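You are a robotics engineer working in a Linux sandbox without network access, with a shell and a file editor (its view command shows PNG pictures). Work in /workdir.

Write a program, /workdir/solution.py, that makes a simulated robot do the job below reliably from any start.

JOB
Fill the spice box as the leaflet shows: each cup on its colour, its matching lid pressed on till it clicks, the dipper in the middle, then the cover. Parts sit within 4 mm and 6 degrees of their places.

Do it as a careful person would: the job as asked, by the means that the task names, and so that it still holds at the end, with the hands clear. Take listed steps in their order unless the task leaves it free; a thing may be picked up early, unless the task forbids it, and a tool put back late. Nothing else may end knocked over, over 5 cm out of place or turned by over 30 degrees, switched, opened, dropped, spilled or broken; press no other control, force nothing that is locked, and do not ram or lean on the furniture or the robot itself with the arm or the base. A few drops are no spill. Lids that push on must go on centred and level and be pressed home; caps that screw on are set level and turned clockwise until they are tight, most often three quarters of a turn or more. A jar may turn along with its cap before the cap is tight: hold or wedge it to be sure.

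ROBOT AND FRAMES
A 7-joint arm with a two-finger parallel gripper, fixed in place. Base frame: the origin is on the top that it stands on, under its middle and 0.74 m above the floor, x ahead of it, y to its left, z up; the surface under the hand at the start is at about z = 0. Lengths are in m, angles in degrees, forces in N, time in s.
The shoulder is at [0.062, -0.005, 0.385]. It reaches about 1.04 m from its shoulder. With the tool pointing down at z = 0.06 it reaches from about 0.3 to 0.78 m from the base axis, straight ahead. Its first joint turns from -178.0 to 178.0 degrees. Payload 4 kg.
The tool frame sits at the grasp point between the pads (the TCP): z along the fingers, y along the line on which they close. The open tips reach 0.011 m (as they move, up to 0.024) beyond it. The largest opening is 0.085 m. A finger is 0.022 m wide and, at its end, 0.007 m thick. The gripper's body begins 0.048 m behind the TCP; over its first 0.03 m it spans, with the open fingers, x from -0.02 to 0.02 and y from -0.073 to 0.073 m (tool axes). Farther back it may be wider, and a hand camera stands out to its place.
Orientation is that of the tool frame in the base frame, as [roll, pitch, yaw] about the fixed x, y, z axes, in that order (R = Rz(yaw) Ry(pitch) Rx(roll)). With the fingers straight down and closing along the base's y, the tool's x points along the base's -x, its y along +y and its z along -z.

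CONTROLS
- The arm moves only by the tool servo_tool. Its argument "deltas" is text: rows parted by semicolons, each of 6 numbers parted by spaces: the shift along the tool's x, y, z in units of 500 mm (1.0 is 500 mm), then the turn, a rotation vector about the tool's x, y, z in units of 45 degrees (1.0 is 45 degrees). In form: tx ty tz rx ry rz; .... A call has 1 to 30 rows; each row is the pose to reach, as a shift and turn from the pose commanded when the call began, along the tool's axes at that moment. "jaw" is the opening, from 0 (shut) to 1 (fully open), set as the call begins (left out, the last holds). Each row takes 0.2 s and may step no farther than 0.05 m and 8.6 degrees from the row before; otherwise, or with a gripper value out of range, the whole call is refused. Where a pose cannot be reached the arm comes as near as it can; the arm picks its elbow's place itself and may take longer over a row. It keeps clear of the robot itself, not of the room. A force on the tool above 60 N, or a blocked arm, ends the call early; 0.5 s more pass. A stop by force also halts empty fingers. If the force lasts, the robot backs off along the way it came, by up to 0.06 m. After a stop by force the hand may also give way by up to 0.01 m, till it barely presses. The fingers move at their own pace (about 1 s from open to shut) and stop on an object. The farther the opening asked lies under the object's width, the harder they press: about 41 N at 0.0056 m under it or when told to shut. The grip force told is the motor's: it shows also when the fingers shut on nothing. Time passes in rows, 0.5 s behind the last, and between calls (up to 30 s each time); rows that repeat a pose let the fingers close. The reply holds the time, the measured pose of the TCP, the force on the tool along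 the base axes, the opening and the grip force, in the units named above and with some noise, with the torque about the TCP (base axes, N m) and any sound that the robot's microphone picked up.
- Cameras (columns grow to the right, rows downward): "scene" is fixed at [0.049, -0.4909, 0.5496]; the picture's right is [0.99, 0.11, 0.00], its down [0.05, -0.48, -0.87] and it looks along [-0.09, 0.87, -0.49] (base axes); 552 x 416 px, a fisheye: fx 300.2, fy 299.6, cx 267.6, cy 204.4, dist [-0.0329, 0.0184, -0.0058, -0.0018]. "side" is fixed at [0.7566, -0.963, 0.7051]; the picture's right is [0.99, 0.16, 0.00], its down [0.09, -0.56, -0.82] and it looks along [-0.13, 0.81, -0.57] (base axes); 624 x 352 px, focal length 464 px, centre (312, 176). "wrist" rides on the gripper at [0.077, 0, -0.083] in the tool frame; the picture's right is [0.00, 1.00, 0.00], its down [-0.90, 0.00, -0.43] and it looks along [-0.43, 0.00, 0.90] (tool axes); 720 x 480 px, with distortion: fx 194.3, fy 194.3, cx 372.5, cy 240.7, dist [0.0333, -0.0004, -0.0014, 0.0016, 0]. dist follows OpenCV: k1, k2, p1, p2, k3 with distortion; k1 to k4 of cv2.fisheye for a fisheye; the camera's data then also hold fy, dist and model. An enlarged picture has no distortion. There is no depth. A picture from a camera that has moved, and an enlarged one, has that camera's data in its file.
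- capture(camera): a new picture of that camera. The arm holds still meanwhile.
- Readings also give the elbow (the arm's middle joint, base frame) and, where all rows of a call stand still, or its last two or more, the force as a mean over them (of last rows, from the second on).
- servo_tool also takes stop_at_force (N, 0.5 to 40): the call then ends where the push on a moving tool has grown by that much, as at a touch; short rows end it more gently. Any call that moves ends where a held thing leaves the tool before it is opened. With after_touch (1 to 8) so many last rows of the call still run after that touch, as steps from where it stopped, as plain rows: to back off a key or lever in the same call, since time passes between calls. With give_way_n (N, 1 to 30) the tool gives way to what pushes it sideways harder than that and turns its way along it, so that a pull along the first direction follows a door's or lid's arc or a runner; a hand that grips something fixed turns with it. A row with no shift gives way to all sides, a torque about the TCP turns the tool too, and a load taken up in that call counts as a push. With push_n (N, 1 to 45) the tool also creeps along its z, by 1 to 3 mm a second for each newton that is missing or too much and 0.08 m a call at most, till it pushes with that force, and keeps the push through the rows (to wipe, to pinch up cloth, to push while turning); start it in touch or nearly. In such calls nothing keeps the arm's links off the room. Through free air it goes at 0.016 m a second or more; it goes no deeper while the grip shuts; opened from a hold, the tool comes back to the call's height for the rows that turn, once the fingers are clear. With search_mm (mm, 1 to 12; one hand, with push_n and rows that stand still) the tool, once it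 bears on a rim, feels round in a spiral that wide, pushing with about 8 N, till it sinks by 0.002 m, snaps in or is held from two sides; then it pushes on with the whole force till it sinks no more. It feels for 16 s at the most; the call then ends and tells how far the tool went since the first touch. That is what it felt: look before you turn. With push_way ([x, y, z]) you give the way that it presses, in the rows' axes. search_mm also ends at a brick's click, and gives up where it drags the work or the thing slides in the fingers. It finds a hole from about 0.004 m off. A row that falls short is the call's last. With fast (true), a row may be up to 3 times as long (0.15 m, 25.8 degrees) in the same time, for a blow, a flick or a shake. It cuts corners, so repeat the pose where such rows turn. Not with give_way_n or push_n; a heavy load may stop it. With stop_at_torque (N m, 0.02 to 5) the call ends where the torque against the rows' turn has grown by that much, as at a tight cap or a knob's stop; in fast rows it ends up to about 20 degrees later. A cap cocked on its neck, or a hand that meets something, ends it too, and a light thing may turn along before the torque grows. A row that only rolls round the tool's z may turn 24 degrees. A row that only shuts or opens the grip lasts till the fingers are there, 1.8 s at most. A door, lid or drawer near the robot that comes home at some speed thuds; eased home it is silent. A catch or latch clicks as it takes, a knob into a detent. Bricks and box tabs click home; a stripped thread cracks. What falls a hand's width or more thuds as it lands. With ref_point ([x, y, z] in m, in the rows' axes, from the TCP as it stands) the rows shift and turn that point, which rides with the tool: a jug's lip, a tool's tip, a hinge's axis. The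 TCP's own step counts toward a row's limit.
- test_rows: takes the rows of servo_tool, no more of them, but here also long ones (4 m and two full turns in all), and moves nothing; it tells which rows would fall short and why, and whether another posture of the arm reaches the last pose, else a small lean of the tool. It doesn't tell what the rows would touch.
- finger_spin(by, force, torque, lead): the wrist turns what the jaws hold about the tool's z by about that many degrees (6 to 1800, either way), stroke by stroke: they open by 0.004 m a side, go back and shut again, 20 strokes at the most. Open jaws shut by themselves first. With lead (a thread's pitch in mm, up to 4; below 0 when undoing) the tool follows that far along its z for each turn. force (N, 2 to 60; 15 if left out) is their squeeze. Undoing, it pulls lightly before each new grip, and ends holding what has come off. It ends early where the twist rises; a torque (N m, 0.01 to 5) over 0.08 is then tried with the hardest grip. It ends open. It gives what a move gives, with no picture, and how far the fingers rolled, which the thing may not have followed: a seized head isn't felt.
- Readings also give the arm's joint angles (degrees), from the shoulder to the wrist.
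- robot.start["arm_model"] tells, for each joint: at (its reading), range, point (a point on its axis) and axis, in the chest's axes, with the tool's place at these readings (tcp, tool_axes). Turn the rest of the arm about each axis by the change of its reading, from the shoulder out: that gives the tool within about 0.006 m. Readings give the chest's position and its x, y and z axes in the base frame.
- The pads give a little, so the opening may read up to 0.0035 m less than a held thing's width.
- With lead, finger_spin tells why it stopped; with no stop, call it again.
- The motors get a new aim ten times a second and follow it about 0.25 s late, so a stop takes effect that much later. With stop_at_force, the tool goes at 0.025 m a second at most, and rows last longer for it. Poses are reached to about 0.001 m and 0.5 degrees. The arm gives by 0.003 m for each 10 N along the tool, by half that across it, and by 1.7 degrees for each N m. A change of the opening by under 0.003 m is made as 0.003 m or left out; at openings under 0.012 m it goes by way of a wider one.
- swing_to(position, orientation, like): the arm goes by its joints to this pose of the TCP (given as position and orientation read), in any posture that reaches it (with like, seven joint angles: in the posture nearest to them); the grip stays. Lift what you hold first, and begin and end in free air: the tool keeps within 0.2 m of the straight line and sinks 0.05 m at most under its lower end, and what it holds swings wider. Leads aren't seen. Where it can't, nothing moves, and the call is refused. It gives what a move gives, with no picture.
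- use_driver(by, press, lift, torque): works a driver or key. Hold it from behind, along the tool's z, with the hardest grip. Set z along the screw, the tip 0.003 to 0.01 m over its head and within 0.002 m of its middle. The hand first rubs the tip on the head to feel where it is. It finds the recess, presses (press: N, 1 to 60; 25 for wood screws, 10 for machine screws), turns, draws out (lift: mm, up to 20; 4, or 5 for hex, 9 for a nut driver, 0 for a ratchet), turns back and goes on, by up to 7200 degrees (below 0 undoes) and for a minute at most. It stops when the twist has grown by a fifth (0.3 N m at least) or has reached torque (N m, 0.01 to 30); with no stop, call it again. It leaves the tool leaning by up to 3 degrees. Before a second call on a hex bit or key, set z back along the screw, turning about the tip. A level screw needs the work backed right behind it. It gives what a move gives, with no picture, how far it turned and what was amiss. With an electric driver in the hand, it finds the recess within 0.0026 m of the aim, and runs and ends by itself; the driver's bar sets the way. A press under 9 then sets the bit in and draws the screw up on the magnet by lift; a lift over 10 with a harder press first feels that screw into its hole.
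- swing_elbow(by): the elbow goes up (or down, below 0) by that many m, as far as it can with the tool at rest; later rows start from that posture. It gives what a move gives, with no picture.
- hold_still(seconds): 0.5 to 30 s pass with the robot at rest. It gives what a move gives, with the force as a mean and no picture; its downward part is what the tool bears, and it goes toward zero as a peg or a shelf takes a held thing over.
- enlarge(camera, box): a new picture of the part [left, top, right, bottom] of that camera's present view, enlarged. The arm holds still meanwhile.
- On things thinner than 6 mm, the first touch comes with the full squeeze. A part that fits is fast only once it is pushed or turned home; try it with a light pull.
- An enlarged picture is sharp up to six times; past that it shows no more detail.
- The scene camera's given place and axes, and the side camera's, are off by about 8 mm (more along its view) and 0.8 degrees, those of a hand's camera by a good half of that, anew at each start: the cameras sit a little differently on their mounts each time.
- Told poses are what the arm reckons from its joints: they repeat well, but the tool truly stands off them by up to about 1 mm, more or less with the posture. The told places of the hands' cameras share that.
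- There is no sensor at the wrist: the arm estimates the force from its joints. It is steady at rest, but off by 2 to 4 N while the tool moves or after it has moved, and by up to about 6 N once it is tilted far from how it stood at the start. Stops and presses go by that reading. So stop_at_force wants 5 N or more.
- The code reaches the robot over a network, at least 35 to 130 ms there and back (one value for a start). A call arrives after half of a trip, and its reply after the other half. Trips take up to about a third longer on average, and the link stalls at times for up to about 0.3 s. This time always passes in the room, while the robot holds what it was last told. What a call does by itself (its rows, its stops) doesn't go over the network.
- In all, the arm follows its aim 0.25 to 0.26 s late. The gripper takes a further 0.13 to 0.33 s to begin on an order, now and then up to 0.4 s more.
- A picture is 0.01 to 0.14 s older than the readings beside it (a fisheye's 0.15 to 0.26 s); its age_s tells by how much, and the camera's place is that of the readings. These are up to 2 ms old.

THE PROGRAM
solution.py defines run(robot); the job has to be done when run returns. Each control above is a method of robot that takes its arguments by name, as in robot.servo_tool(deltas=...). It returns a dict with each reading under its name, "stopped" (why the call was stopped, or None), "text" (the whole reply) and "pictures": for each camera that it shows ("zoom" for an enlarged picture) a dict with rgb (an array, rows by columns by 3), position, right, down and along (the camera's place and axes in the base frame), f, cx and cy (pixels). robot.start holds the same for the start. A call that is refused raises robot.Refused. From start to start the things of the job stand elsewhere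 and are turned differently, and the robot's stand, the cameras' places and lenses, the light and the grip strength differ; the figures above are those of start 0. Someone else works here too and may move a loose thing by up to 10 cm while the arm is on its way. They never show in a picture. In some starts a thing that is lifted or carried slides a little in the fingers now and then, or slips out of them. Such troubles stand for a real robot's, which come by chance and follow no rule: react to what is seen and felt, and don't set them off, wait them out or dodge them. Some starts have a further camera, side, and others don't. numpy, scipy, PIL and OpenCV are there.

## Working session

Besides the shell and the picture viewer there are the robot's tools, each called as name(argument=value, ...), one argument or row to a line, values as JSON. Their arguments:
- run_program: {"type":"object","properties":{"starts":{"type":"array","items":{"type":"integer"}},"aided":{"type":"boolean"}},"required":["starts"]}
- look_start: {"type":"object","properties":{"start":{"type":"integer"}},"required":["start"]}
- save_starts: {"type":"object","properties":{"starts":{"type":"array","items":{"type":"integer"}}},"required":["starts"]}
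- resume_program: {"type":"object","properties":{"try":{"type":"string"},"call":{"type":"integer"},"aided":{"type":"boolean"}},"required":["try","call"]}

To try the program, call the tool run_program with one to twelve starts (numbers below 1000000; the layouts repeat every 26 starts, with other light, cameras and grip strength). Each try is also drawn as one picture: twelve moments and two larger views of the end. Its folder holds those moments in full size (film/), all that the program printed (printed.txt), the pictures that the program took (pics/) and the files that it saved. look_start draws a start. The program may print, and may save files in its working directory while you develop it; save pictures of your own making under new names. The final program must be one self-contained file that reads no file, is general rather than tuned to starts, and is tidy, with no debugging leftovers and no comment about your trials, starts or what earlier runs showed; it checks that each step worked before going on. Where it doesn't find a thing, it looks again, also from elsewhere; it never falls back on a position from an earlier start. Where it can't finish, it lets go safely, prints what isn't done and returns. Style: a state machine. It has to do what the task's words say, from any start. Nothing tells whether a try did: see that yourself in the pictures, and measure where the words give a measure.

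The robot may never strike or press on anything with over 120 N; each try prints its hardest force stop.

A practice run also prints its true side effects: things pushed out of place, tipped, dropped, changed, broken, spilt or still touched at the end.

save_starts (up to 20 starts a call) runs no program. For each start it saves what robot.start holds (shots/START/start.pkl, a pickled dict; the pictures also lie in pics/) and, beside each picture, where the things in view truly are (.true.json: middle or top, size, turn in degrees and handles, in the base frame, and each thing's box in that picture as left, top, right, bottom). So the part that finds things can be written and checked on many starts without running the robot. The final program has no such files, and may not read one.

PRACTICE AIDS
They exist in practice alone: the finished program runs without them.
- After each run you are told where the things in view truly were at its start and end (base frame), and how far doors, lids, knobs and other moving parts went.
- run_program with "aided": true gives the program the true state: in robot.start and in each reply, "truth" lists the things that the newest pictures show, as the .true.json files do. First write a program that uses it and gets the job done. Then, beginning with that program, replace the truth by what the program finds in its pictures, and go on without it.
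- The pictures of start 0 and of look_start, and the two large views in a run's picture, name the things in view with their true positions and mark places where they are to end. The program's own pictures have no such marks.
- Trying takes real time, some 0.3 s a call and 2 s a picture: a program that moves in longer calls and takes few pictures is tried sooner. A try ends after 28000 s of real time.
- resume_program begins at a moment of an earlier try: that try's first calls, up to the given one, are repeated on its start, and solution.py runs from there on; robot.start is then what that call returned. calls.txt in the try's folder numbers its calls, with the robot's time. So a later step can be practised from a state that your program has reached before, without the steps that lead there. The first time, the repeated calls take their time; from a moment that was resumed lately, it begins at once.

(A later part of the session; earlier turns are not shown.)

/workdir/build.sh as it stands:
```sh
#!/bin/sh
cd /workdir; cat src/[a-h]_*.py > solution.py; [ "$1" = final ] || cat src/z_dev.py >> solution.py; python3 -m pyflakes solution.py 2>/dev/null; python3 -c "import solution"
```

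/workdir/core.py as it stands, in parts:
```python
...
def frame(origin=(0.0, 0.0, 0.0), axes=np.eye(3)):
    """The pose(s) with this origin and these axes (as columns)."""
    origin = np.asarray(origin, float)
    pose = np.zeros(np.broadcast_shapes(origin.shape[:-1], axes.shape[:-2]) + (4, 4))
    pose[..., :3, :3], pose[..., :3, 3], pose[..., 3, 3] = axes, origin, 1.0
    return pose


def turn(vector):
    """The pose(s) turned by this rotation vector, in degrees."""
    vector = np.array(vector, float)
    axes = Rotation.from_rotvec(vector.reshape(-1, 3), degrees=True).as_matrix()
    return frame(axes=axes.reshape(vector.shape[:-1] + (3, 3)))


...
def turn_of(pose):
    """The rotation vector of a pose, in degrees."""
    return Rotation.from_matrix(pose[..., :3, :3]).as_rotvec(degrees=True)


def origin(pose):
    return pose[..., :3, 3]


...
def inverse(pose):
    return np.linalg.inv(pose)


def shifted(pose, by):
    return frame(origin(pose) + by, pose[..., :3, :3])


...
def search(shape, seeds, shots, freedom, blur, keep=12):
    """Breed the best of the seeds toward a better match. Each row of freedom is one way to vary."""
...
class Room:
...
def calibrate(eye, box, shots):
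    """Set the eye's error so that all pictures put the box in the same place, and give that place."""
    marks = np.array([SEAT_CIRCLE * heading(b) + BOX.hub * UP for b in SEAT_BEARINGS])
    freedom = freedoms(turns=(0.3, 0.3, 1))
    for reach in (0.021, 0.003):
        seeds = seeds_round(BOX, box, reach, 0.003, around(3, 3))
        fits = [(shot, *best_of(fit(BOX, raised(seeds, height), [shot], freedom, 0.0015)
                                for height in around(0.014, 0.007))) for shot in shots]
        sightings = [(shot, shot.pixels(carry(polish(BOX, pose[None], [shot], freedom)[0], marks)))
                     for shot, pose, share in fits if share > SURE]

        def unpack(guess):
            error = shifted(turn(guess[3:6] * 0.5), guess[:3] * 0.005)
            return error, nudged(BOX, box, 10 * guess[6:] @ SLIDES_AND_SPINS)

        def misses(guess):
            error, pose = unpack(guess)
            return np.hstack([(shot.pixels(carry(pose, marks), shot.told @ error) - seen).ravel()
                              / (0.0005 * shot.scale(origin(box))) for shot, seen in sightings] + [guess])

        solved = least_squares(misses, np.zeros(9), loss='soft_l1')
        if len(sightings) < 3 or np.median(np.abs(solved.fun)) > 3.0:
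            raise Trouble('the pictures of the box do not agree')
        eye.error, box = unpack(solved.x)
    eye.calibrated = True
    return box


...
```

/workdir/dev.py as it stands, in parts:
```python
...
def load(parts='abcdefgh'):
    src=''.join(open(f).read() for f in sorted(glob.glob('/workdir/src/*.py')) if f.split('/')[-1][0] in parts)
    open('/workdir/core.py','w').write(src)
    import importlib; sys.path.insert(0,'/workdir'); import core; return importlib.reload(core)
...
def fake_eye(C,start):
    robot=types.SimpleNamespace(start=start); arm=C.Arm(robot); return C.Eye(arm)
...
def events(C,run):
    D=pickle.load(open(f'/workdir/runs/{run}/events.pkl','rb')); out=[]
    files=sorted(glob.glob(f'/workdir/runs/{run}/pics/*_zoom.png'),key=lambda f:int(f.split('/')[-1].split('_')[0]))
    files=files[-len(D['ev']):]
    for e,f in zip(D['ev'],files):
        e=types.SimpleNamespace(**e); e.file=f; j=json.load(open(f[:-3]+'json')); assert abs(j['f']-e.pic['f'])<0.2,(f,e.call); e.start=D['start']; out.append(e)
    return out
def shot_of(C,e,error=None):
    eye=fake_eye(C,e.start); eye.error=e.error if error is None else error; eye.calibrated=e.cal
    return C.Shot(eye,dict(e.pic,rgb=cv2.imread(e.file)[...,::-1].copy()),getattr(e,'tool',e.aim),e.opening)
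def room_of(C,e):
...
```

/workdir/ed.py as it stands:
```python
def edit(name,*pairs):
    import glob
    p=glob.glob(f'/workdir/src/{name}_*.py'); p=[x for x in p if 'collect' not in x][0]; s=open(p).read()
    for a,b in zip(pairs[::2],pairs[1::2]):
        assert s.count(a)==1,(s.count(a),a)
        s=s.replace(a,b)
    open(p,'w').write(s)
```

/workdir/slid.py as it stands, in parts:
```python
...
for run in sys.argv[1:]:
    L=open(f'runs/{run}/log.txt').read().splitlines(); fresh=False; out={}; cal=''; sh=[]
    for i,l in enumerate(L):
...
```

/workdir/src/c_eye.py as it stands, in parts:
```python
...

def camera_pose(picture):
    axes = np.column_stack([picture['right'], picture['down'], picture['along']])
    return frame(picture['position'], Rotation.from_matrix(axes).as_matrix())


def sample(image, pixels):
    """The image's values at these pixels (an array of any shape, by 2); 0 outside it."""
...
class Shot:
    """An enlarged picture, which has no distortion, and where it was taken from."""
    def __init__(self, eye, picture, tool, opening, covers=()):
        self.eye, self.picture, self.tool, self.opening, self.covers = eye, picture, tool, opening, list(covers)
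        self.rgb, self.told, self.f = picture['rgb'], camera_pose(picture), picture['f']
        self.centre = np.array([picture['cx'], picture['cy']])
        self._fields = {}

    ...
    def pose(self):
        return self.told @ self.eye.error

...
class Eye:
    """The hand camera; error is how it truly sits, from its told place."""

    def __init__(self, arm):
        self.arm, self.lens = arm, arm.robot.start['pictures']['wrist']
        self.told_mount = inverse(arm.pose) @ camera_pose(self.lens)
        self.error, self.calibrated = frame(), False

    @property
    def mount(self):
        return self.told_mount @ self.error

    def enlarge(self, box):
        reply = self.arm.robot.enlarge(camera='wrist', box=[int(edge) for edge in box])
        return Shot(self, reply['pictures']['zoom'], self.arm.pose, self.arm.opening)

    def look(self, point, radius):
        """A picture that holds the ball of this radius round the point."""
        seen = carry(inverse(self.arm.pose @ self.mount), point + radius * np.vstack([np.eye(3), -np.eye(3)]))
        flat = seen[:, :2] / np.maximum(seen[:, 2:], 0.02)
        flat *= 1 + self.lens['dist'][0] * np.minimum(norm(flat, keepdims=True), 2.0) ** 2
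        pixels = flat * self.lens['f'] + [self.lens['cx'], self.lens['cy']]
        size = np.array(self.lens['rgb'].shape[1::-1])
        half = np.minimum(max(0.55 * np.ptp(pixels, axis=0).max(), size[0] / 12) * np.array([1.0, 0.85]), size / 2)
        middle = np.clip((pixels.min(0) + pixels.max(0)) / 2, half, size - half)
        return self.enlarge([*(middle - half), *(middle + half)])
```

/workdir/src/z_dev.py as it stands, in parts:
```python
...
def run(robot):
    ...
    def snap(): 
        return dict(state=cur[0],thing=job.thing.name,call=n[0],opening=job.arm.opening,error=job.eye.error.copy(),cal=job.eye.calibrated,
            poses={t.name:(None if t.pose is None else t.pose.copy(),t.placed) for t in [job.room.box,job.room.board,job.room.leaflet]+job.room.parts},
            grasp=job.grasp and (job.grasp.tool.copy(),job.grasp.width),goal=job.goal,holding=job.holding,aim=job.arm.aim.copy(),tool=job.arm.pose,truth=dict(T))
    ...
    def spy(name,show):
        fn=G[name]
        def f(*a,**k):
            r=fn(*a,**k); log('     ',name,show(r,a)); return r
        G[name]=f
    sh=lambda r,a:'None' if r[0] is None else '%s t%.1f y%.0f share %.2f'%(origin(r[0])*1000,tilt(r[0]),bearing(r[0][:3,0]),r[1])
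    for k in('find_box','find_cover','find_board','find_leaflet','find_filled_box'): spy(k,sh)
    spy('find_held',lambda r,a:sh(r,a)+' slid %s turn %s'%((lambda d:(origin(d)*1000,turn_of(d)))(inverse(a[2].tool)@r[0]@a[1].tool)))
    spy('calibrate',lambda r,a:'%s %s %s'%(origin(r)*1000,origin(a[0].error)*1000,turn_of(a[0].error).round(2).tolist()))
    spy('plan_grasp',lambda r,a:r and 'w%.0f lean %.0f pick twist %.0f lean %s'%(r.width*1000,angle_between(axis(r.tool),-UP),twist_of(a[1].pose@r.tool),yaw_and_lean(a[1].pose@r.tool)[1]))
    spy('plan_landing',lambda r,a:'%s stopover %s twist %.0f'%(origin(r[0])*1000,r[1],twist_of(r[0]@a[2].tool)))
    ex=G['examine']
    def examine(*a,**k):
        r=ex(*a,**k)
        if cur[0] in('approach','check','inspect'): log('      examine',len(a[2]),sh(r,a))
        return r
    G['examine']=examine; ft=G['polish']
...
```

run_program(
  starts=[6],
  aided=true,
)

```text
start 6: the program ran to its end; ended at 44 s after 29 calls; force stops 0; side effects: none; picture: runs/015_start6/film.png
truly, at the start (base frame, m): spice box middle [0.389, 0.0, 0.024], turned -44.0 degrees; chilli cup middle [0.741, 0.164, 0.033], turned 167.0 degrees; turmeric cup middle [0.535, 0.108, 0.033], turned 45.0 degrees; pepper cup middle [0.569, 0.047, 0.033], turned -148.0 degrees; cardamom cup middle [0.853, 0.267, 0.021], turned -22.0 degrees; salt cup middle [0.67, 0.099, 0.033], turned 60.0 degrees; brass dipper middle [0.8, 0.333, 0.014], turned 131.0 degrees; spice box cover middle [0.234, -0.193, 0.062], turned 45.0 degrees; red knobbed lid middle [0.531, 0.234, 0.025], turned 45.0 degrees; yellow knobbed lid middle [0.682, 0.243, 0.025], turned -18.0 degrees; black knobbed lid middle [0.593, 0.382, 0.021], turned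 126.0 degrees; green knobbed lid middle [0.596, 0.169, 0.025], turned 45.0 degrees; white knobbed lid middle [0.432, 0.22, 0.021], turned 32.0 degrees; spice box leaflet middle [0.627, -0.189, 0.133], turned -134.0 degrees; orange t-shirt middle [0.338, -0.482, 0.036], its own corners (two of the hem, then the upper outer ends) [[0.398, -0.535, 0.005], [0.341, -0.489, 0.005], [0.373, -0.377, 0.005], [0.323, -0.575, 0.005]], the middle of its top edge [0.295, -0.406, 0.009], 20% lying open; laundry tub middle [0.347, -0.477, 0.035], turned -135.0 degrees
truly, at the end (base frame, m): spice box middle [0.389, 0.0, 0.024], turned -44.0 degrees; chilli cup middle [0.741, 0.164, 0.033], turned 167.0 degrees; turmeric cup middle [0.535, 0.108, 0.033], turned 45.0 degrees; pepper cup middle [0.569, 0.047, 0.033], turned -148.0 degrees; cardamom cup middle [0.853, 0.267, 0.021], turned -22.0 degrees; salt cup middle [0.67, 0.099, 0.033], turned 60.0 degrees; brass dipper middle [0.8, 0.333, 0.014], turned 131.0 degrees; spice box cover middle [0.234, -0.193, 0.062], turned 45.0 degrees; red knobbed lid middle [0.531, 0.234, 0.025], turned 45.0 degrees; yellow knobbed lid middle [0.682, 0.243, 0.025], turned -18.0 degrees; black knobbed lid middle [0.593, 0.382, 0.021], turned 126.0 degrees; green knobbed lid middle [0.596, 0.169, 0.025], turned 45.0 degrees; white knobbed lid middle [0.432, 0.22, 0.021], turned 32.0 degrees; pale work board middle [0.446, 0.019, 0.006], turned -135.0 degrees; spice box leaflet middle [0.627, -0.189, 0.133], turned -134.0 degrees
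start [ 75.6   1.1 -80.9] [-19.99 -20.07  88.3 ]
[ 75.85  -0.93 -81.01] [-19.98 -19.91  88.37] | held [ 75.8   -1.25 -81.01] [-19.99 -19.89  88.27] | 2nd [ 75.84  -1.06 -80.91] [-20.   -19.92  88.33] | aim [-0.06 -0.28 -0.  ]
[ 76.71   0.04 -81.06] [-20.11 -19.94  88.3 ] | held [ 76.74   0.08 -80.86] [-20.03 -20.02  88.28] | 2nd [ 76.72   0.28 -80.96] [-20.04 -20.02  88.34] | aim [ 0.19  0.05 -0.12]
[ 74.65  -0.22 -80.73] [-19.96 -19.87  88.26] | held [ 74.68   0.03 -80.73] [-19.94 -19.9   88.36] | 2nd [ 74.63  -0.17 -80.72] [-19.95 -19.88  88.3 ] | aim [0.35 0.05 0.19]
[ 75.75   1.09 -81.03] [-19.99 -20.02  88.32] | held [ 75.93   0.84 -80.96] [-20.02 -19.99  88.23] | 2nd [ 75.83   0.89 -81.05] [-20.03 -20.02  88.27] | aim [-0.41 -0.03 -0.  ]
[ 76.11  -1.04 -81.12] [-19.97 -19.91  88.31] | held [ 76.11  -0.9  -81.22] [-19.95 -19.94  88.4 ] | 2nd [ 76.11  -0.9  -81.12] [-19.96 -19.93  88.36] | aim [ 0.16 -0.17  0.24]
[ 76.49  -0.1  -81.03] [-20.05 -19.92  88.34] | held [ 76.64  -0.08 -81.06] [-20.07 -19.88  88.24] | 2nd [ 76.54  -0.06 -81.04] [-20.05 -19.91  88.3 ] | aim [ 0.01  0.15 -0.1 ]
```

```bash
cd /workdir && cat > t28.py <<'E'
from dev import *
import re
C=load(); np.set_printoptions(precision=2,suppress=True,linewidth=200)
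for run in sorted(glob.glob('runs/012_*')):
    D=pickle.load(open(run+'/events.pkl','rb')); eye=fake_eye(C,D['start'])
    A=np.array([e['aim'] for e in D['ev']]); K=np.array([C.camera_pose(e['pic']) for e in D['ev']])
    M=C.origin(C.inverse(A)@K)
    X=np.concatenate([np.tile(np.eye(3),(len(A),1,1)),np.swapaxes(A[:,:3,:3],1,2)],2).reshape(-1,6)
    w=np.ones(len(X))
    for _ in range(5):
        s=np.linalg.lstsq(X*w[:,None],M.ravel()*w,rcond=None)[0]; r=M.ravel()-X@s; w=1/np.sqrt(1+(r/0.0004)**2)
    # errors of camera-world estimates against truth
    E=[]
    for l in open(run+'/log.txt'):
        m=re.search(r'(cup|lid) \[.*ERR \[([^\]]*)\]',l)
        if m: E.append([float(x) for x in m.group(2).split()])
    print(run[9:],len(M),'c',s[:3]*1000,'d',s[3:]*1000,'res',np.median(np.abs(r.reshape(-1,3)),0)*1000,'ERR med',np.median(E,0),len(E))
E
python3 t28.py
```

```text
start0 61 c [ 76.66  -0.02 -82.52] d [ 1.15 -0.21  0.87] res [0.22 0.23 0.28] ERR med [ 0.7 -0.2  0. ] 27
start10 52 c [ 76.99  -0.14 -83.97] d [-0.91  0.42 -0.55] res [0.2  0.26 0.17] ERR med [-242.8 -100.3    0. ] 29
start15 97 c [ 76.75  -0.02 -83.79] d [ 0.77  1.1  -0.28] res [0.19 0.27 0.3 ] ERR med [0.1 0.8 0. ] 75
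start18 62 c [ 76.74  -0.03 -82.99] d [ 1.27 -0.23  0.5 ] res [0.27 0.33 0.29] ERR med [ 1.7 -0.6  0. ] 36
start2 28 c [ 76.88  -0.02 -82.74] d [-0.96 -0.06  0.64] res [0.11 0.13 0.16] ERR med [-1.   0.6  0. ] 17
start21 75 c [ 76.77  -0.04 -82.94] d [ 1.31 -0.19  0.49] res [0.21 0.18 0.28] ERR med [ 0.7 -0.4  0. ] 43
start23 66 c [ 76.82   0.09 -82.86] d [-1.15 -0.44  0.67] res [0.21 0.25 0.16] ERR med [-1.5 -1.1  0. ] 33
start25 71 c [ 76.87   0.1  -83.99] d [ 0.53 -0.84 -0.59] res [0.24 0.26 0.16] ERR med [-0.3 -0.9  0. ] 41
start3 71 c [ 76.87   0.04 -83.29] d [ 0.51 -0.65  0.09] res [0.2  0.26 0.32] ERR med [ 0.15 -1.3   0.  ] 44
start5 96 c [ 76.82  -0.01 -83.57] d [ 0.78 -0.84 -0.11] res [0.22 0.28 0.29] ERR med [ 0.3  -1.35  0.  ] 76
start6 148 c [ 75.56   0.14 -80.98] d [ 0.44  1.09 -0.03] res [0.22 0.23 0.32] ERR med [0.  0.6 0. ] 112
start9 60 c [ 76.81  -0.   -82.74] d [0.86 0.76 0.71] res [0.24 0.26 0.16] ERR med [-0.6  0.1  0. ] 35
```

```bash
cd /workdir && python3 - <<'E'
from ed import edit
edit('c',"""def camera_pose(picture):
    axes = np.column_stack([picture['right'], picture['down'], picture['along']])
    return frame(picture['position'], Rotation.from_matrix(axes).as_matrix())


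""","",
"self.rgb, self.told, self.f = picture['rgb'], camera_pose(picture), picture['f']\n        self.centre = np.array([picture['cx'], picture['cy']])",
"self.rgb, self.f, self.centre = picture['rgb'], picture['f'], np.array([picture['cx'], picture['cy']])",
"return self.told @ self.eye.error","return self.tool @ self.eye.mount",
'''"""The hand camera; error is how it truly sits, from its told place."""''','''"""The hand camera; mount is its pose in the tool frame."""''',
"""        self.told_mount = inverse(arm.pose) @ camera_pose(self.lens)
        self.error, self.calibrated = frame(), False

    @property
    def mount(self):
        return self.told_mount @ self.error
""","""        axes = Rotation.from_matrix(np.column_stack([self.lens[way] for way in ('right', 'down', 'along')]))
        self.mount = self.told_mount = inverse(arm.pose) @ frame(self.lens['position'], axes.as_matrix())
        self.calibrated = False
""")
edit('f','''"""Set the eye's error so''','''"""Set the eye's mount so''',
"""            error = shifted(turn(guess[3:6] * 0.5), guess[:3] * 0.005)
            return error, nudged""","""            mount = eye.told_mount @ shifted(turn(guess[3:6] * 0.5), guess[:3] * 0.005)
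            return mount, nudged""",
"error, pose = unpack(guess)","mount, pose = unpack(guess)","shot.told @ error","shot.tool @ mount","eye.error, box = unpack","eye.mount, box = unpack")
edit('z',"error=job.eye.error.copy()","error=inverse(job.eye.told_mount)@job.eye.mount",
"origin(a[0].error)*1000,turn_of(a[0].error).round(2).tolist()","origin(a[0].mount)*1000,turn_of(inverse(a[0].told_mount)@a[0].mount).round(2).tolist()")
s=open('dev.py').read()
s=s.replace("""eye.error=e.error if error is None else error; eye.calibrated=e.cal
    return C.Shot(eye,dict(e.pic,rgb=cv2.imread(e.file)[...,::-1].copy()),getattr(e,'tool',e.aim),e.opening)""","""eye.mount=eye.told_mount@(e.error if error is None else error); eye.calibrated=e.cal
    tool=e.tool if hasattr(e,'tool') else C.frame(e.pic['position'],C.Rotation.from_matrix(np.column_stack([e.pic[k] for k in('right','down','along')])).as_matrix())@C.inverse(eye.told_mount)
    return C.Shot(eye,dict(e.pic,rgb=cv2.imread(e.file)[...,::-1].copy()),tool,e.opening)""")
open('dev.py','w').write(s)
E
grep -n "camera_pose\|\.told\b\|\.error" src/[a-h]*.py src/z_dev.py; ./build.sh; ls only.txt; nproc
```

```text
2ls: cannot access 'only.txt': No such file or directory
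```

run_program(
  starts=[0,2,5,6,9,10,15,18,23,7,8,12],
  aided=true,
)

```text
start 0: the program ran to its end; ended at 524 s after 239 calls; force stops 0; side effects: none; picture: runs/016_start0/film.png
truly, at the start (base frame, m): spice box middle [0.532, -0.201, 0.024], turned -132.0 degrees; chilli cup middle [0.293, 0.233, 0.033], turned -61.0 degrees; turmeric cup middle [0.459, -0.032, 0.033], turned 135.0 degrees; pepper cup middle [0.533, 0.014, 0.033], turned -135.0 degrees; cardamom cup middle [0.425, 0.25, 0.021], turned -37.0 degrees; salt cup middle [0.462, 0.095, 0.033], turned 135.0 degrees; brass dipper middle [0.219, 0.209, 0.03], turned -30.0 degrees; spice box cover middle [0.844, -0.371, 0.062], turned 133.0 degrees; red knobbed lid middle [0.332, -0.035, 0.025], turned 135.0 degrees; yellow knobbed lid middle [0.33, 0.114, 0.025], turned -127.0 degrees; black knobbed lid middle [0.215, 0.03, 0.025], turned -71.0 degrees; green knobbed lid middle [0.373, 0.055, 0.025], turned -135.0 degrees; white knobbed lid middle [0.37, -0.107, 0.025], turned -151.0 degrees; spice box leaflet middle [0.692, 0.112, 0.133], turned -48.0 degrees; pale work board middle [0.547, -0.12, 0.006], turned -45.0 degrees
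truly, at the end (base frame, m): spice box middle [0.532, -0.201, 0.024], turned -132.0 degrees; chilli cup middle [0.579, -0.242, 0.045], turned -132.0 degrees; turmeric cup middle [0.508, -0.257, 0.045], turned 108.0 degrees; pepper cup middle [0.47, -0.195, 0.045], turned 143.0 degrees; cardamom cup middle [0.519, -0.14, 0.045], turned -176.0 degrees; salt cup middle [0.586, -0.171, 0.045], turned 78.0 degrees; brass dipper middle [0.532, -0.201, 0.054], turned -132.0 degrees; spice box cover middle [0.533, -0.202, 0.074], turned 136.0 degrees; red knobbed lid middle [0.579, -0.242, 0.072], turned 114.0 degrees; yellow knobbed lid middle [0.508, -0.257, 0.072], turned 176.0 degrees; black knobbed lid middle [0.47, -0.195, 0.072], turned -113.0 degrees; green knobbed lid middle [0.519, -0.14, 0.072], turned -161.0 degrees; white knobbed lid middle [0.586, -0.171, 0.072], turned -148.0 degrees; pale work board middle [0.547, -0.12, 0.006], turned -45.0 degrees; spice box leaflet middle [0.692, 0.112, 0.133], turned -48.0 degrees
truly, parts that move: light switch rocker turns from -7 (shut) to 7 (open) degrees: 7 at the start, 7 to 7 on the way, 7 at the end; door lever turns from 0 (shut) to 40 (open) degrees: -0 at the start, -0 to -0 on the way, -0 at the end
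green cup: it is not where it was
The spice box is filled and covered.
real 2158s calls 239 pics 71 elbow 0.49 mem 359

start 2: the program ran to its end; ended at 683 s after 323 calls; force stops 0; side effects: none; picture: runs/016_start2/film.png
truly, at the start (base frame, m): spice box middle [0.414, -0.014, 0.024], turned -135.0 degrees; chilli cup middle [0.767, 0.09, 0.021], turned -98.0 degrees; turmeric cup middle [0.381, 0.18, 0.027], turned -112.0 degrees; pepper cup middle [0.603, 0.071, 0.033], turned -136.0 degrees; cardamom cup middle [0.825, 0.234, 0.033], turned -8.0 degrees; salt cup middle [0.66, 0.103, 0.033], turned 45.0 degrees; brass dipper middle [0.809, 0.334, 0.03], turned -84.0 degrees; spice box cover middle [0.233, -0.194, 0.062], turned 45.0 degrees; red knobbed lid middle [0.535, 0.211, 0.025], turned -38.0 degrees; yellow knobbed lid middle [0.694, 0.241, 0.025], turned -38.0 degrees; black knobbed lid middle [0.604, 0.392, 0.021], turned -141.0 degrees; green knobbed lid middle [0.595, 0.168, 0.025], turned 45.0 degrees; white knobbed lid middle [0.479, 0.15, 0.025], turned 136.0 degrees
truly, at the end (base frame, m): spice box middle [0.421, -0.013, 0.024], turned -135.0 degrees; chilli cup middle [0.464, -0.057, 0.045], turned -84.0 degrees; turmeric cup middle [0.393, -0.069, 0.045], turned -142.0 degrees; pepper cup middle [0.36, -0.004, 0.045], turned -141.0 degrees; cardamom cup middle [0.412, 0.048, 0.045], turned -63.0 degrees; salt cup middle [0.475, 0.014, 0.045], turned 59.0 degrees; brass dipper middle [0.421, -0.014, 0.054], turned -134.0 degrees; spice box cover middle [0.233, -0.194, 0.062], turned 45.0 degrees; red knobbed lid middle [0.464, -0.057, 0.072], turned -68.0 degrees; yellow knobbed lid middle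 [0.393, -0.069, 0.072], turned -68.0 degrees; black knobbed lid middle [0.36, -0.004, 0.072], turned 171.0 degrees; green knobbed lid middle [0.412, 0.048, 0.072], turned 29.0 degrees; white knobbed lid middle [0.475, 0.014, 0.072], turned 119.0 degrees; pale work board middle [0.446, 0.018, 0.006], turned -135.0 degrees; spice box leaflet middle [0.641, -0.177, 0.133], turned -133.0 degrees
truly, parts that move: light switch rocker turns from -7 (shut) to 7 (open) degrees: 7 at the start, 7 to 7 on the way, 7 at the end
dipper: it does not sit as it should
dipper: it does not sit as it should
dipper: it does not sit as it should
dipper: it does not sit as it should
dipper: the jaws did not shut on it as they should
dipper: the jaws did not shut on it as they should
dipper: it does not sit as it should
dipper: the jaws did not shut on it as they should
dipper: it does not sit as it should
Not done: dipper, cover.
real 2599s calls 323 pics 99 elbow 0.47 mem 340

start 5: the program ran to its end; ended at 460 s after 227 calls; force stops 0; side effects: none; picture: runs/016_start5/film.png
truly, at the start (base frame, m): spice box middle [0.414, -0.013, 0.024], turned -135.0 degrees; chilli cup middle [0.733, 0.215, 0.033], turned 100.0 degrees; turmeric cup middle [0.367, 0.17, 0.027], turned -45.0 degrees; pepper cup middle [0.599, 0.042, 0.033], turned 45.0 degrees; cardamom cup middle [0.82, 0.152, 0.021], turned -138.0 degrees; salt cup middle [0.66, 0.103, 0.033], turned 45.0 degrees; brass dipper middle [0.684, 0.286, 0.042], turned 28.0 degrees; spice box cover middle [0.171, -0.272, 0.062], turned 56.0 degrees; red knobbed lid middle [0.53, 0.233, 0.025], turned 45.0 degrees; yellow knobbed lid middle [0.7, 0.393, 0.021], turned 127.0 degrees; black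 knobbed lid middle [0.626, 0.334, 0.025], turned -78.0 degrees; green knobbed lid middle [0.613, 0.194, 0.025], turned -99.0 degrees; white knobbed lid middle [0.469, 0.172, 0.025], turned 45.0 degrees; pale work board middle [0.445, 0.018, 0.006], turned -135.0 degrees; spice box leaflet middle [0.62, -0.175, 0.133], turned -137.0 degrees
truly, at the end (base frame, m): spice box middle [0.414, -0.013, 0.024], turned -135.0 degrees; chilli cup middle [0.458, -0.056, 0.045], turned 69.0 degrees; turmeric cup middle [0.387, -0.068, 0.045], turned -82.0 degrees; pepper cup middle [0.354, -0.003, 0.045], turned 22.0 degrees; cardamom cup middle [0.405, 0.047, 0.045], turned -156.0 degrees; salt cup middle [0.471, 0.014, 0.045], turned 61.0 degrees; brass dipper middle [0.415, -0.014, 0.054], turned -136.0 degrees; spice box cover middle [0.414, -0.014, 0.074], turned 116.0 degrees; red knobbed lid middle [0.458, -0.056, 0.072], turned 15.0 degrees; yellow knobbed lid middle [0.387, -0.068, 0.072], turned 23.0 degrees; black knobbed lid middle [0.354, -0.003, 0.072], turned -108.0 degrees; green knobbed lid middle [0.405, 0.047, 0.072], turned -113.0 degrees; white knobbed lid middle [0.471, 0.014, 0.072], turned 29.0 degrees; pale work board middle [0.446, 0.018, 0.006], turned -135.0 degrees; spice box leaflet middle [0.62, -0.175, 0.133], turned -137.0 degrees
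truly, parts that move: light switch rocker turns from -7 (shut) to 7 (open) degrees: 7 at the start, 7 to 7 on the way, 7 at the end
The spice box is filled and covered.
real 1907s calls 227 pics 67 elbow 0.46 mem 332

start 6: the program ran to its end; ended at 609 s after 277 calls; force stops 0; side effects: none; picture: runs/016_start6/film.png
truly, at the start (base frame, m): spice box middle [0.389, 0.0, 0.024], turned -44.0 degrees; chilli cup middle [0.741, 0.164, 0.033], turned 167.0 degrees; turmeric cup middle [0.535, 0.108, 0.033], turned 45.0 degrees; pepper cup middle [0.569, 0.047, 0.033], turned -148.0 degrees; cardamom cup middle [0.853, 0.267, 0.021], turned -22.0 degrees; salt cup middle [0.67, 0.099, 0.033], turned 60.0 degrees; brass dipper middle [0.8, 0.333, 0.014], turned 131.0 degrees; spice box cover middle [0.234, -0.193, 0.062], turned 45.0 degrees; red knobbed lid middle [0.531, 0.234, 0.025], turned 45.0 degrees; yellow knobbed lid middle [0.682, 0.243, 0.025], turned -18.0 degrees; black knobbed lid middle [0.593, 0.382, 0.021], turned 126.0 degrees; green knobbed lid middle [0.596, 0.169, 0.025], turned 45.0 degrees; white knobbed lid middle [0.432, 0.22, 0.021], turned 32.0 degrees; spice box leaflet middle [0.627, -0.189, 0.133], turned -134.0 degrees; orange t-shirt middle [0.338, -0.482, 0.036], its own corners (two of the hem, then the upper outer ends) [[0.398, -0.535, 0.005], [0.341, -0.489, 0.005], [0.373, -0.377, 0.005], [0.323, -0.575, 0.005]], the middle of its top edge [0.295, -0.406, 0.009], 20% lying open; laundry tub middle [0.347, -0.477, 0.035], turned -135.0 degrees
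truly, at the end (base frame, m): spice box middle [0.389, 0.0, 0.024], turned -44.0 degrees; chilli cup middle [0.432, 0.044, 0.045], turned 146.0 degrees; turmeric cup middle [0.444, -0.027, 0.045], turned 45.0 degrees; pepper cup middle [0.379, -0.061, 0.045], turned -158.0 degrees; cardamom cup middle [0.327, -0.011, 0.045], turned -126.0 degrees; salt cup middle [0.36, 0.056, 0.045], turned 60.0 degrees; brass dipper middle [0.39, 0.0, 0.054], turned -47.0 degrees; spice box cover middle [0.389, 0.0, 0.074], turned 90.0 degrees; red knobbed lid middle [0.432, 0.044, 0.072], turned 31.0 degrees; yellow knobbed lid middle [0.444, -0.027, 0.072], turned -47.0 degrees; black knobbed lid middle [0.379, -0.061, 0.072], turned 70.0 degrees; green knobbed lid middle [0.327, -0.011, 0.072], turned 30.0 degrees; white knobbed lid middle [0.36, 0.056, 0.072], turned 3.0 degrees; pale work board middle [0.446, 0.019, 0.006], turned -135.0 degrees; spice box leaflet middle [0.627, -0.189, 0.133], turned -134.0 degrees
truly, parts that move: light switch rocker turns from -7 (shut) to 7 (open) degrees: 7 at the start, 7 to 7 on the way, 7 at the end
dipper: it does not sit as it should
The spice box is filled and covered.
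real 2378s calls 277 pics 78 elbow 0.41 mem 336

start 9: the program ran to its end; ended at 826 s after 412 calls; force stops 0; side effects: none; picture: runs/016_start9/film.png
truly, at the start (base frame, m): spice box middle [0.277, -0.334, 0.024], turned 88.0 degrees; chilli cup middle [0.784, -0.348, 0.021], turned -88.0 degrees; turmeric cup middle [0.453, -0.302, 0.033], turned 0.0 degrees; pepper cup middle [0.471, -0.391, 0.033], turned 11.0 degrees; cardamom cup middle [0.646, -0.48, 0.021], turned -29.0 degrees; salt cup middle [0.575, -0.386, 0.033], turned 8.0 degrees; brass dipper middle [0.75, -0.202, 0.042], turned 90.0 degrees; spice box cover middle [0.028, -0.302, 0.062], turned 0.0 degrees; red knobbed lid middle [0.498, -0.196, 0.025], turned 121.0 degrees; yellow knobbed lid middle [0.628, -0.273, 0.025], turned -89.0 degrees; black knobbed lid middle [0.637, -0.174, 0.025], turned -93.0 degrees; green knobbed lid middle [0.549, -0.295, 0.025], turned -65.0 degrees; white knobbed lid middle [0.403, -0.149, 0.021], turned 97.0 degrees; pale work board middle [0.328, -0.302, 0.006], turned 180.0 degrees
truly, at the end (base frame, m): spice box middle [0.277, -0.334, 0.024], turned 88.0 degrees; chilli cup middle [0.215, -0.333, 0.045], turned -165.0 degrees; turmeric cup middle [0.26, -0.275, 0.045], turned -17.0 degrees; pepper cup middle [0.328, -0.3, 0.045], turned -5.0 degrees; cardamom cup middle [0.327, -0.373, 0.045], turned -16.0 degrees; salt cup middle [0.255, -0.392, 0.045], turned -25.0 degrees; brass dipper middle [0.275, -0.334, 0.054], turned -15.0 degrees; spice box cover middle [0.028, -0.302, 0.062], turned 0.0 degrees; red knobbed lid middle [0.215, -0.333, 0.072], turned 76.0 degrees; yellow knobbed lid middle [0.26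, -0.275, 0.072], turned -121.0 degrees; black knobbed lid middle [0.328, -0.3, 0.072], turned -124.0 degrees; green knobbed lid middle [0.327, -0.373, 0.072], turned -81.0 degrees; white knobbed lid middle [0.255, -0.392, 0.072], turned 53.0 degrees
dipper: it does not sit as it should
dipper: the jaws did not shut on it as they should
dipper: it is not to be seen in the fingers
dipper: it is not to be seen
dipper: it is not to be seen
dipper: it is not to be seen
dipper: it is not to be seen
dipper: it is not to be seen
dipper: it is not to be seen
Not done: dipper, cover.
real 2948s calls 412 pics 146 elbow 0.46 mem 342

start 10: the program ran to its end; ended at 535 s after 276 calls; force stops 0; side effects: none; picture: runs/016_start10/film.png
truly, at the start (base frame, m): spice box middle [0.285, 0.191, 0.024], turned -91.0 degrees; chilli cup middle [0.463, 0.622, 0.021], turned 39.0 degrees; turmeric cup middle [0.3, 0.351, 0.033], turned -38.0 degrees; pepper cup middle [0.38, 0.36, 0.033], turned 89.0 degrees; cardamom cup middle [0.347, 0.643, 0.033], turned -77.0 degrees; salt cup middle [0.399, 0.491, 0.033], turned 145.0 degrees; brass dipper middle [0.23, 0.721, 0.015], turned 89.0 degrees; spice box cover middle [0.283, -0.151, 0.062], turned -47.0 degrees; red knobbed lid middle [0.197, 0.449, 0.025], turned 89.0 degrees; yellow knobbed lid middle [0.293, 0.56, 0.025], turned -71.0 degrees; black knobbed lid middle [0.137, 0.567, 0.021], turned 125.0 degrees; green knobbed lid middle [0.319, 0.448, 0.025], turned 80.0 degrees; white knobbed lid middle [0.152, 0.372, 0.025], turned 161.0 degrees
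truly, at the end (base frame, m): spice box middle [0.286, 0.191, 0.024], turned -91.0 degrees; chilli cup middle [0.348, 0.19, 0.045], turned 17.0 degrees; turmeric cup middle [0.305, 0.131, 0.045], turned -70.0 degrees; pepper cup middle [0.235, 0.155, 0.045], turned 118.0 degrees; cardamom cup middle [0.236, 0.228, 0.045], turned -92.0 degrees; salt cup middle [0.305, 0.25, 0.045], turned 158.0 degrees; brass dipper middle [0.197, 0.521, 0.027], turned -135.0 degrees; spice box cover middle [0.283, -0.151, 0.062], turned -47.0 degrees; red knobbed lid middle [0.348, 0.19, 0.072], turned 43.0 degrees; yellow knobbed lid middle [0.305, 0.131, 0.072], turned -103.0 degrees; black knobbed lid middle [0.235, 0.155, 0.072], turned 112.0 degrees; green knobbed lid middle [0.236, 0.228, 0.072], turned 79.0 degrees; white knobbed lid middle [0.305, 0.25, 0.072], turned 130.0 degrees; pale work board middle [0.286, 0.236, 0.006], turned -91.0 degrees
black cup: the jaws did not shut on it as they should
black cup: it is not where it was
dipper: it met nothing to stand on
dipper: it met nothing to stand on
dipper: it met nothing to stand on
dipper: it met nothing to stand on
dipper: it met nothing to stand on
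dipper: it met nothing to stand on
dipper: it met nothing to stand on
dipper: it met nothing to stand on
dipper: it met nothing to stand on
Not done: dipper, cover.
real 2302s calls 276 pics 78 elbow 0.46 mem 341

start 15: the program ran to its end; ended at 575 s after 264 calls; force stops 0; side effects: none; picture: runs/016_start15/film.png
truly, at the start (base frame, m): spice box middle [0.283, 0.199, 0.024], turned -92.0 degrees; chilli cup middle [0.482, 0.621, 0.021], turned 64.0 degrees; turmeric cup middle [0.294, 0.352, 0.033], turned -175.0 degrees; pepper cup middle [0.363, 0.349, 0.033], turned -81.0 degrees; cardamom cup middle [0.343, 0.654, 0.033], turned 180.0 degrees; salt cup middle [0.39, 0.447, 0.033], turned 52.0 degrees; brass dipper middle [0.252, 0.731, 0.008], turned 21.0 degrees; spice box cover middle [0.276, -0.055, 0.062], turned 88.0 degrees; red knobbed lid middle [0.198, 0.459, 0.025], turned 88.0 degrees; yellow knobbed lid middle [0.292, 0.543, 0.025], turned 88.0 degrees; black knobbed lid middle [0.12, 0.54, 0.013], turned -37.0 degrees; green knobbed lid middle [0.29, 0.456, 0.025], turned 88.0 degrees; white knobbed lid middle [0.196, 0.372, 0.025], turned 88.0 degrees; spice box leaflet middle [0.569, 0.239, 0.133], turned -92.0 degrees; pale work board middle [0.284, 0.244, 0.006], turned -92.0 degrees
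truly, at the end (base frame, m): spice box middle [0.283, 0.2, 0.024], turned -92.0 degrees; chilli cup middle [0.346, 0.198, 0.045], turned 75.0 degrees; turmeric cup middle [0.301, 0.14, 0.045], turned 168.0 degrees; pepper cup middle [0.232, 0.163, 0.045], turned -98.0 degrees; cardamom cup middle [0.235, 0.237, 0.045], turned 162.0 degrees; salt cup middle [0.304, 0.258, 0.045], turned 49.0 degrees; brass dipper middle [0.282, 0.2, 0.054], turned -97.0 degrees; spice box cover middle [0.283, 0.199, 0.074], turned 148.0 degrees; red knobbed lid middle [0.346, 0.198, 0.072], turned 57.0 degrees; yellow knobbed lid middle [0.301, 0.14, 0.072], turned 56.0 degrees; black knobbed lid middle [0.232, 0.163, 0.072], turned -84.0 degrees; green knobbed lid middle [0.235, 0.237, 0.072], turned 86.0 degrees; white knobbed lid middle [0.304, 0.258, 0.072], turned 57.0 degrees; pale work board middle [0.284, 0.244, 0.006], turned -92.0 degrees; spice box leaflet middle [0.569, 0.239, 0.133], turned -92.0 degrees
truly, parts that move: light switch rocker turns from -7 (shut) to 7 (open) degrees: 7 at the start, 7 to 7 on the way, 7 at the end; door lever turns from 0 (shut) to 40 (open) degrees: -0 at the start, -0 to -0 on the way, -0 at the end
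red cup: the jaws did not shut on it as they should
red cup: it is not where it was
The spice box is filled and covered.
real 2319s calls 264 pics 73 elbow 0.43 mem 340

start 18: the program ran to its end; ended at 575 s after 265 calls; force stops 0; side effects: none; picture: runs/016_start18/film.png
truly, at the start (base frame, m): spice box middle [0.386, 0.015, 0.024], turned -40.0 degrees; chilli cup middle [0.777, 0.126, 0.027], turned 97.0 degrees; turmeric cup middle [0.532, 0.108, 0.033], turned 46.0 degrees; pepper cup middle [0.598, 0.044, 0.033], turned 46.0 degrees; cardamom cup middle [0.839, 0.265, 0.027], turned -60.0 degrees; salt cup middle [0.658, 0.106, 0.033], turned 46.0 degrees; brass dipper middle [0.771, 0.379, 0.015], turned 57.0 degrees; spice box cover middle [0.234, -0.196, 0.062], turned 46.0 degrees; red knobbed lid middle [0.556, 0.264, 0.025], turned -169.0 degrees; yellow knobbed lid middle [0.711, 0.239, 0.025], turned 102.0 degrees; black knobbed lid middle [0.636, 0.369, 0.025], turned -156.0 degrees; green knobbed lid middle [0.593, 0.17, 0.025], turned 46.0 degrees; white knobbed lid middle [0.466, 0.172, 0.025], turned 46.0 degrees; pale work board middle [0.444, 0.019, 0.006], turned -134.0 degrees; spice box leaflet middle [0.61, -0.202, 0.133], turned -132.0 degrees
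truly, at the end (base frame, m): spice box middle [0.386, 0.015, 0.024], turned -40.0 degrees; chilli cup middle [0.426, 0.062, 0.045], turned 75.0 degrees; turmeric cup middle [0.443, -0.008, 0.045], turned 35.0 degrees; pepper cup middle [0.382, -0.047, 0.045], turned 41.0 degrees; cardamom cup middle [0.324, -0.001, 0.045], turned -16.0 degrees; salt cup middle [0.354, 0.068, 0.045], turned 51.0 degrees; brass dipper middle [0.385, 0.014, 0.054], turned -44.0 degrees; spice box cover middle [0.385, 0.014, 0.074], turned 96.0 degrees; red knobbed lid middle [0.426, 0.062, 0.072], turned -180.0 degrees; yellow knobbed lid middle [0.443, -0.008, 0.072], turned 75.0 degrees; black knobbed lid middle [0.382, -0.047, 0.072], turned 164.0 degrees; green knobbed lid middle [0.324, -0.001, 0.072], turned 33.0 degrees; white knobbed lid middle [0.354, 0.068, 0.072], turned 36.0 degrees; pale work board middle [0.444, 0.019, 0.006], turned -134.0 degrees; spice box leaflet middle [0.61, -0.202, 0.133], turned -132.0 degrees
truly, parts that move: light switch rocker turns from -7 (shut) to 7 (open) degrees: 7 at the start, 7 to 7 on the way, 7 at the end
black cup: the arm was stopped on its way (stopped in row 5: the held thing left the tool; the commanded pose is now the measured one)
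The spice box is filled and covered.
real 2291s calls 265 pics 74 elbow 0.42 mem 335

start 23: the program ran to its end; ended at 547 s after 258 calls; force stops 0; side effects: none; picture: runs/016_start23/film.png
truly, at the start (base frame, m): spice box middle [0.285, 0.263, 0.024], turned -90.0 degrees; chilli cup middle [0.414, 0.611, 0.033], turned -155.0 degrees; turmeric cup middle [0.286, 0.433, 0.033], turned 90.0 degrees; pepper cup middle [0.361, 0.426, 0.033], turned 2.0 degrees; cardamom cup middle [0.39, 0.722, 0.033], turned -27.0 degrees; salt cup middle [0.387, 0.528, 0.033], turned 97.0 degrees; brass dipper middle [0.291, 0.807, 0.03], turned -140.0 degrees; spice box cover middle [0.291, -0.078, 0.062], turned 136.0 degrees; red knobbed lid middle [0.194, 0.52, 0.025], turned 90.0 degrees; yellow knobbed lid middle [0.323, 0.628, 0.025], turned -117.0 degrees; black knobbed lid middle [0.138, 0.696, 0.022], turned 8.0 degrees; green knobbed lid middle [0.286, 0.52, 0.025], turned 90.0 degrees; white knobbed lid middle [0.194, 0.433, 0.025], turned 90.0 degrees; spice box leaflet middle [0.575, 0.359, 0.133], turned -90.0 degrees; pale work board middle [0.285, 0.308, 0.006], turned -90.0 degrees; light switch rocker middle [0.684, 0.62, 0.553], turned to 7.0 degrees (shut -7.0, open 7.0)
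truly, at the end (base frame, m): spice box middle [0.285, 0.263, 0.024], turned -90.0 degrees; chilli cup middle [0.347, 0.263, 0.045], turned -170.0 degrees; turmeric cup middle [0.303, 0.204, 0.045], turned 74.0 degrees; pepper cup middle [0.235, 0.227, 0.045], turned 1.0 degrees; cardamom cup middle [0.235, 0.3, 0.045], turned -72.0 degrees; salt cup middle [0.304, 0.323, 0.045], turned 111.0 degrees; brass dipper middle [0.286, 0.263, 0.054], turned -87.0 degrees; spice box cover middle [0.284, 0.263, 0.074], turned -164.0 degrees; red knobbed lid middle [0.347, 0.263, 0.072], turned 59.0 degrees; yellow knobbed lid middle [0.303, 0.204, 0.072], turned -146.0 degrees; black knobbed lid middle [0.235, 0.227, 0.072], turned -39.0 degrees; green knobbed lid middle [0.235, 0.3, 0.072], turned 74.0 degrees; white knobbed lid middle [0.304, 0.323, 0.072], turned 74.0 degrees; pale work board middle [0.285, 0.308, 0.006], turned -90.0 degrees; spice box leaflet middle [0.575, 0.359, 0.133], turned -90.0 degrees
truly, parts that move: light switch rocker turns from -7 (shut) to 7 (open) degrees: 7 at the start, 7 to 7 on the way, 7 at the end
dipper: the arm was stopped on its way (stopped in row 4: the held thing left the tool; the commanded pose is now the measured one)
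The spice box is filled and covered.
real 2280s calls 258 pics 73 elbow 0.35 mem 338

start 7: the program ran to its end; ended at 460 s after 224 calls; force stops 0; side effects: none; picture: runs/016_start7/film.png
truly, at the start (base frame, m): spice box middle [0.387, -0.037, 0.024], turned -134.0 degrees; chilli cup middle [0.76, 0.107, 0.027], turned 112.0 degrees; turmeric cup middle [0.491, 0.097, 0.033], turned -145.0 degrees; pepper cup middle [0.567, -0.003, 0.033], turned -131.0 degrees; cardamom cup middle [0.821, 0.183, 0.028], turned -175.0 degrees; salt cup middle [0.632, 0.082, 0.033], turned 46.0 degrees; brass dipper middle [0.666, 0.307, 0.042], turned -23.0 degrees; spice box cover middle [0.208, -0.219, 0.062], turned 46.0 degrees; red knobbed lid middle [0.501, 0.211, 0.025], turned 46.0 degrees; yellow knobbed lid middle [0.627, 0.209, 0.025], turned 46.0 degrees; black knobbed lid middle [0.534, 0.303, 0.025], turned 135.0 degrees; green knobbed lid middle [0.566, 0.147, 0.025], turned 46.0 degrees; white knobbed lid middle [0.44, 0.149, 0.025], turned 46.0 degrees; pale work board middle [0.418, -0.005, 0.006], turned -134.0 degrees
truly, at the end (base frame, m): spice box middle [0.387, -0.037, 0.024], turned -134.0 degrees; chilli cup middle [0.431, -0.08, 0.045], turned 93.0 degrees; turmeric cup middle [0.359, -0.092, 0.045], turned -175.0 degrees; pepper cup middle [0.326, -0.027, 0.045], turned -176.0 degrees; cardamom cup middle [0.376, 0.025, 0.045], turned 137.0 degrees; salt cup middle [0.442, -0.008, 0.045], turned 61.0 degrees; brass dipper middle [0.388, -0.037, 0.054], turned -135.0 degrees; spice box cover middle [0.386, -0.037, 0.074], turned 91.0 degrees; red knobbed lid middle [0.431, -0.08, 0.072], turned 0.0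 degrees; yellow knobbed lid middle [0.359, -0.092, 0.072], turned 16.0 degrees; black knobbed lid middle [0.326, -0.027, 0.072], turned 90.0 degrees; green knobbed lid middle [0.376, 0.025, 0.072], turned 31.0 degrees; white knobbed lid middle [0.442, -0.008, 0.072], turned 31.0 degrees; pale work board middle [0.418, -0.005, 0.006], turned -134.0 degrees; spice box leaflet middle [0.596, -0.206, 0.133], turned -135.0 degrees
truly, parts that move: light switch rocker turns from -7 (shut) to 7 (open) degrees: 7 at the start, 7 to 7 on the way, 7 at the end; door lever turns from 0 (shut) to 40 (open) degrees: -0 at the start, -0 to -0 on the way, -0 at the end
The spice box is filled and covered.
real 1950s calls 224 pics 65 elbow 0.46 mem 325

start 8: the program ran to its end; ended at 502 s after 232 calls; force stops 0; side effects: none; picture: runs/016_start8/film.png
truly, at the start (base frame, m): spice box middle [0.306, -0.008, 0.024], turned -138.0 degrees; chilli cup middle [0.647, 0.129, 0.033], turned 76.0 degrees; turmeric cup middle [0.475, 0.052, 0.033], turned 45.0 degrees; pepper cup middle [0.541, -0.012, 0.033], turned 45.0 degrees; cardamom cup middle [0.78, 0.123, 0.021], turned 126.0 degrees; salt cup middle [0.602, 0.05, 0.033], turned 45.0 degrees; brass dipper middle [0.623, 0.222, 0.042], turned 168.0 degrees; spice box cover middle [0.155, -0.322, 0.062], turned 47.0 degrees; red knobbed lid middle [0.471, 0.179, 0.025], turned 45.0 degrees; yellow knobbed lid middle [0.611, 0.34, 0.025], turned 116.0 degrees; black knobbed lid middle [0.424, 0.251, 0.013], turned -83.0 degrees; green knobbed lid middle [0.536, 0.114, 0.025], turned 45.0 degrees; white knobbed lid middle [0.41, 0.117, 0.025], turned 45.0 degrees; spice box leaflet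 middle [0.577, -0.223, 0.133], turned -137.0 degrees; pale work board middle [0.387, -0.037, 0.006], turned -135.0 degrees; light switch rocker middle [0.852, -0.116, 0.553], turned to 7.0 degrees (shut -7.0, open 7.0)
truly, at the end (base frame, m): spice box middle [0.306, -0.008, 0.024], turned -138.0 degrees; chilli cup middle [0.346, -0.054, 0.045], turned 58.0 degrees; turmeric cup middle [0.275, -0.06, 0.045], turned 28.0 degrees; pepper cup middle [0.244, 0.006, 0.045], turned -3.0 degrees; cardamom cup middle [0.299, 0.053, 0.045], turned 12.0 degrees; salt cup middle [0.363, 0.016, 0.045], turned 57.0 degrees; brass dipper middle [0.306, -0.009, 0.054], turned -138.0 degrees; spice box cover middle [0.306, -0.008, 0.074], turned 118.0 degrees; red knobbed lid middle [0.346, -0.054, 0.072], turned 12.0 degrees; yellow knobbed lid middle [0.275, -0.06, 0.072], turned 114.0 degrees; black knobbed lid middle [0.244, 0.006, 0.072], turned -132.0 degrees; green knobbed lid middle [0.299, 0.053, 0.072], turned 42.0 degrees; white knobbed lid middle [0.363, 0.016, 0.072], turned 27.0 degrees; pale work board middle [0.387, -0.037, 0.006], turned -135.0 degrees; spice box leaflet middle [0.577, -0.223, 0.133], turned -137.0 degrees
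truly, parts that move: light switch rocker turns from -7 (shut) to 7 (open) degrees: 7 at the start, 7 to 7 on the way, 7 at the end; door lever turns from 0 (shut) to 40 (open) degrees: -0 at the start, -0 to -0 on the way, -0 at the end
dipper: the arm was stopped on its way (stopped in row 11: the held thing left the tool; the commanded pose is now the measured one)
The spice box is filled and covered.
real 2121s calls 232 pics 67 elbow 0.46 mem 325

start 12: the program ran to its end; ended at 463 s after 220 calls; force stops 0; side effects: none; picture: runs/016_start12/film.png
truly, at the start (base frame, m): spice box middle [0.404, -0.023, 0.024], turned -135.0 degrees; chilli cup middle [0.854, 0.158, 0.021], turned -160.0 degrees; turmeric cup middle [0.525, 0.097, 0.033], turned 45.0 degrees; pepper cup middle [0.615, 0.067, 0.033], turned 176.0 degrees; cardamom cup middle [0.797, 0.239, 0.033], turned -10.0 degrees; salt cup middle [0.681, 0.119, 0.033], turned 73.0 degrees; brass dipper middle [0.712, 0.313, 0.042], turned 59.0 degrees; spice box cover middle [0.224, -0.203, 0.062], turned 45.0 degrees; red knobbed lid middle [0.523, 0.263, 0.025], turned 38.0 degrees; yellow knobbed lid middle [0.637, 0.235, 0.025], turned 111.0 degrees; black knobbed lid middle [0.598, 0.341, 0.025], turned -36.0 degrees; green knobbed lid middle [0.586, 0.159, 0.025], turned 45.0 degrees; white knobbed lid middle [0.46, 0.162, 0.025], turned 45.0 degrees; pale work board middle [0.436, 0.009, 0.006], turned -135.0 degrees
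truly, at the end (base frame, m): spice box middle [0.405, -0.023, 0.024], turned -135.0 degrees; chilli cup middle [0.448, -0.066, 0.045], turned -175.0 degrees; turmeric cup middle [0.377, -0.078, 0.045], turned 15.0 degrees; pepper cup middle [0.344, -0.013, 0.045], turned 162.0 degrees; cardamom cup middle [0.395, 0.039, 0.045], turned -56.0 degrees; salt cup middle [0.46, 0.005, 0.045], turned 72.0 degrees; brass dipper middle [0.404, -0.023, 0.054], turned -136.0 degrees; spice box cover middle [0.404, -0.023, 0.074], turned 90.0 degrees; red knobbed lid middle [0.448, -0.066, 0.072], turned -7.0 degrees; yellow knobbed lid middle [0.377, -0.078, 0.072], turned 81.0 degrees; black knobbed lid middle [0.344, -0.013, 0.072], turned -66.0 degrees; green knobbed lid middle [0.395, 0.039, 0.072], turned 29.0 degrees; white knobbed lid middle [0.46, 0.005, 0.072], turned 30.0 degrees; pale work board middle [0.436, 0.009, 0.006], turned -135.0 degrees; spice box leaflet middle [0.681, -0.116, 0.133], turned -136.0 degrees
truly, parts that move: door lever turns from 0 (shut) to 40 (open) degrees: -0 at the start, -0 to -0 on the way, -0 at the end
The spice box is filled and covered.
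real 2023s calls 220 pics 63 elbow 0.45 mem 329
```

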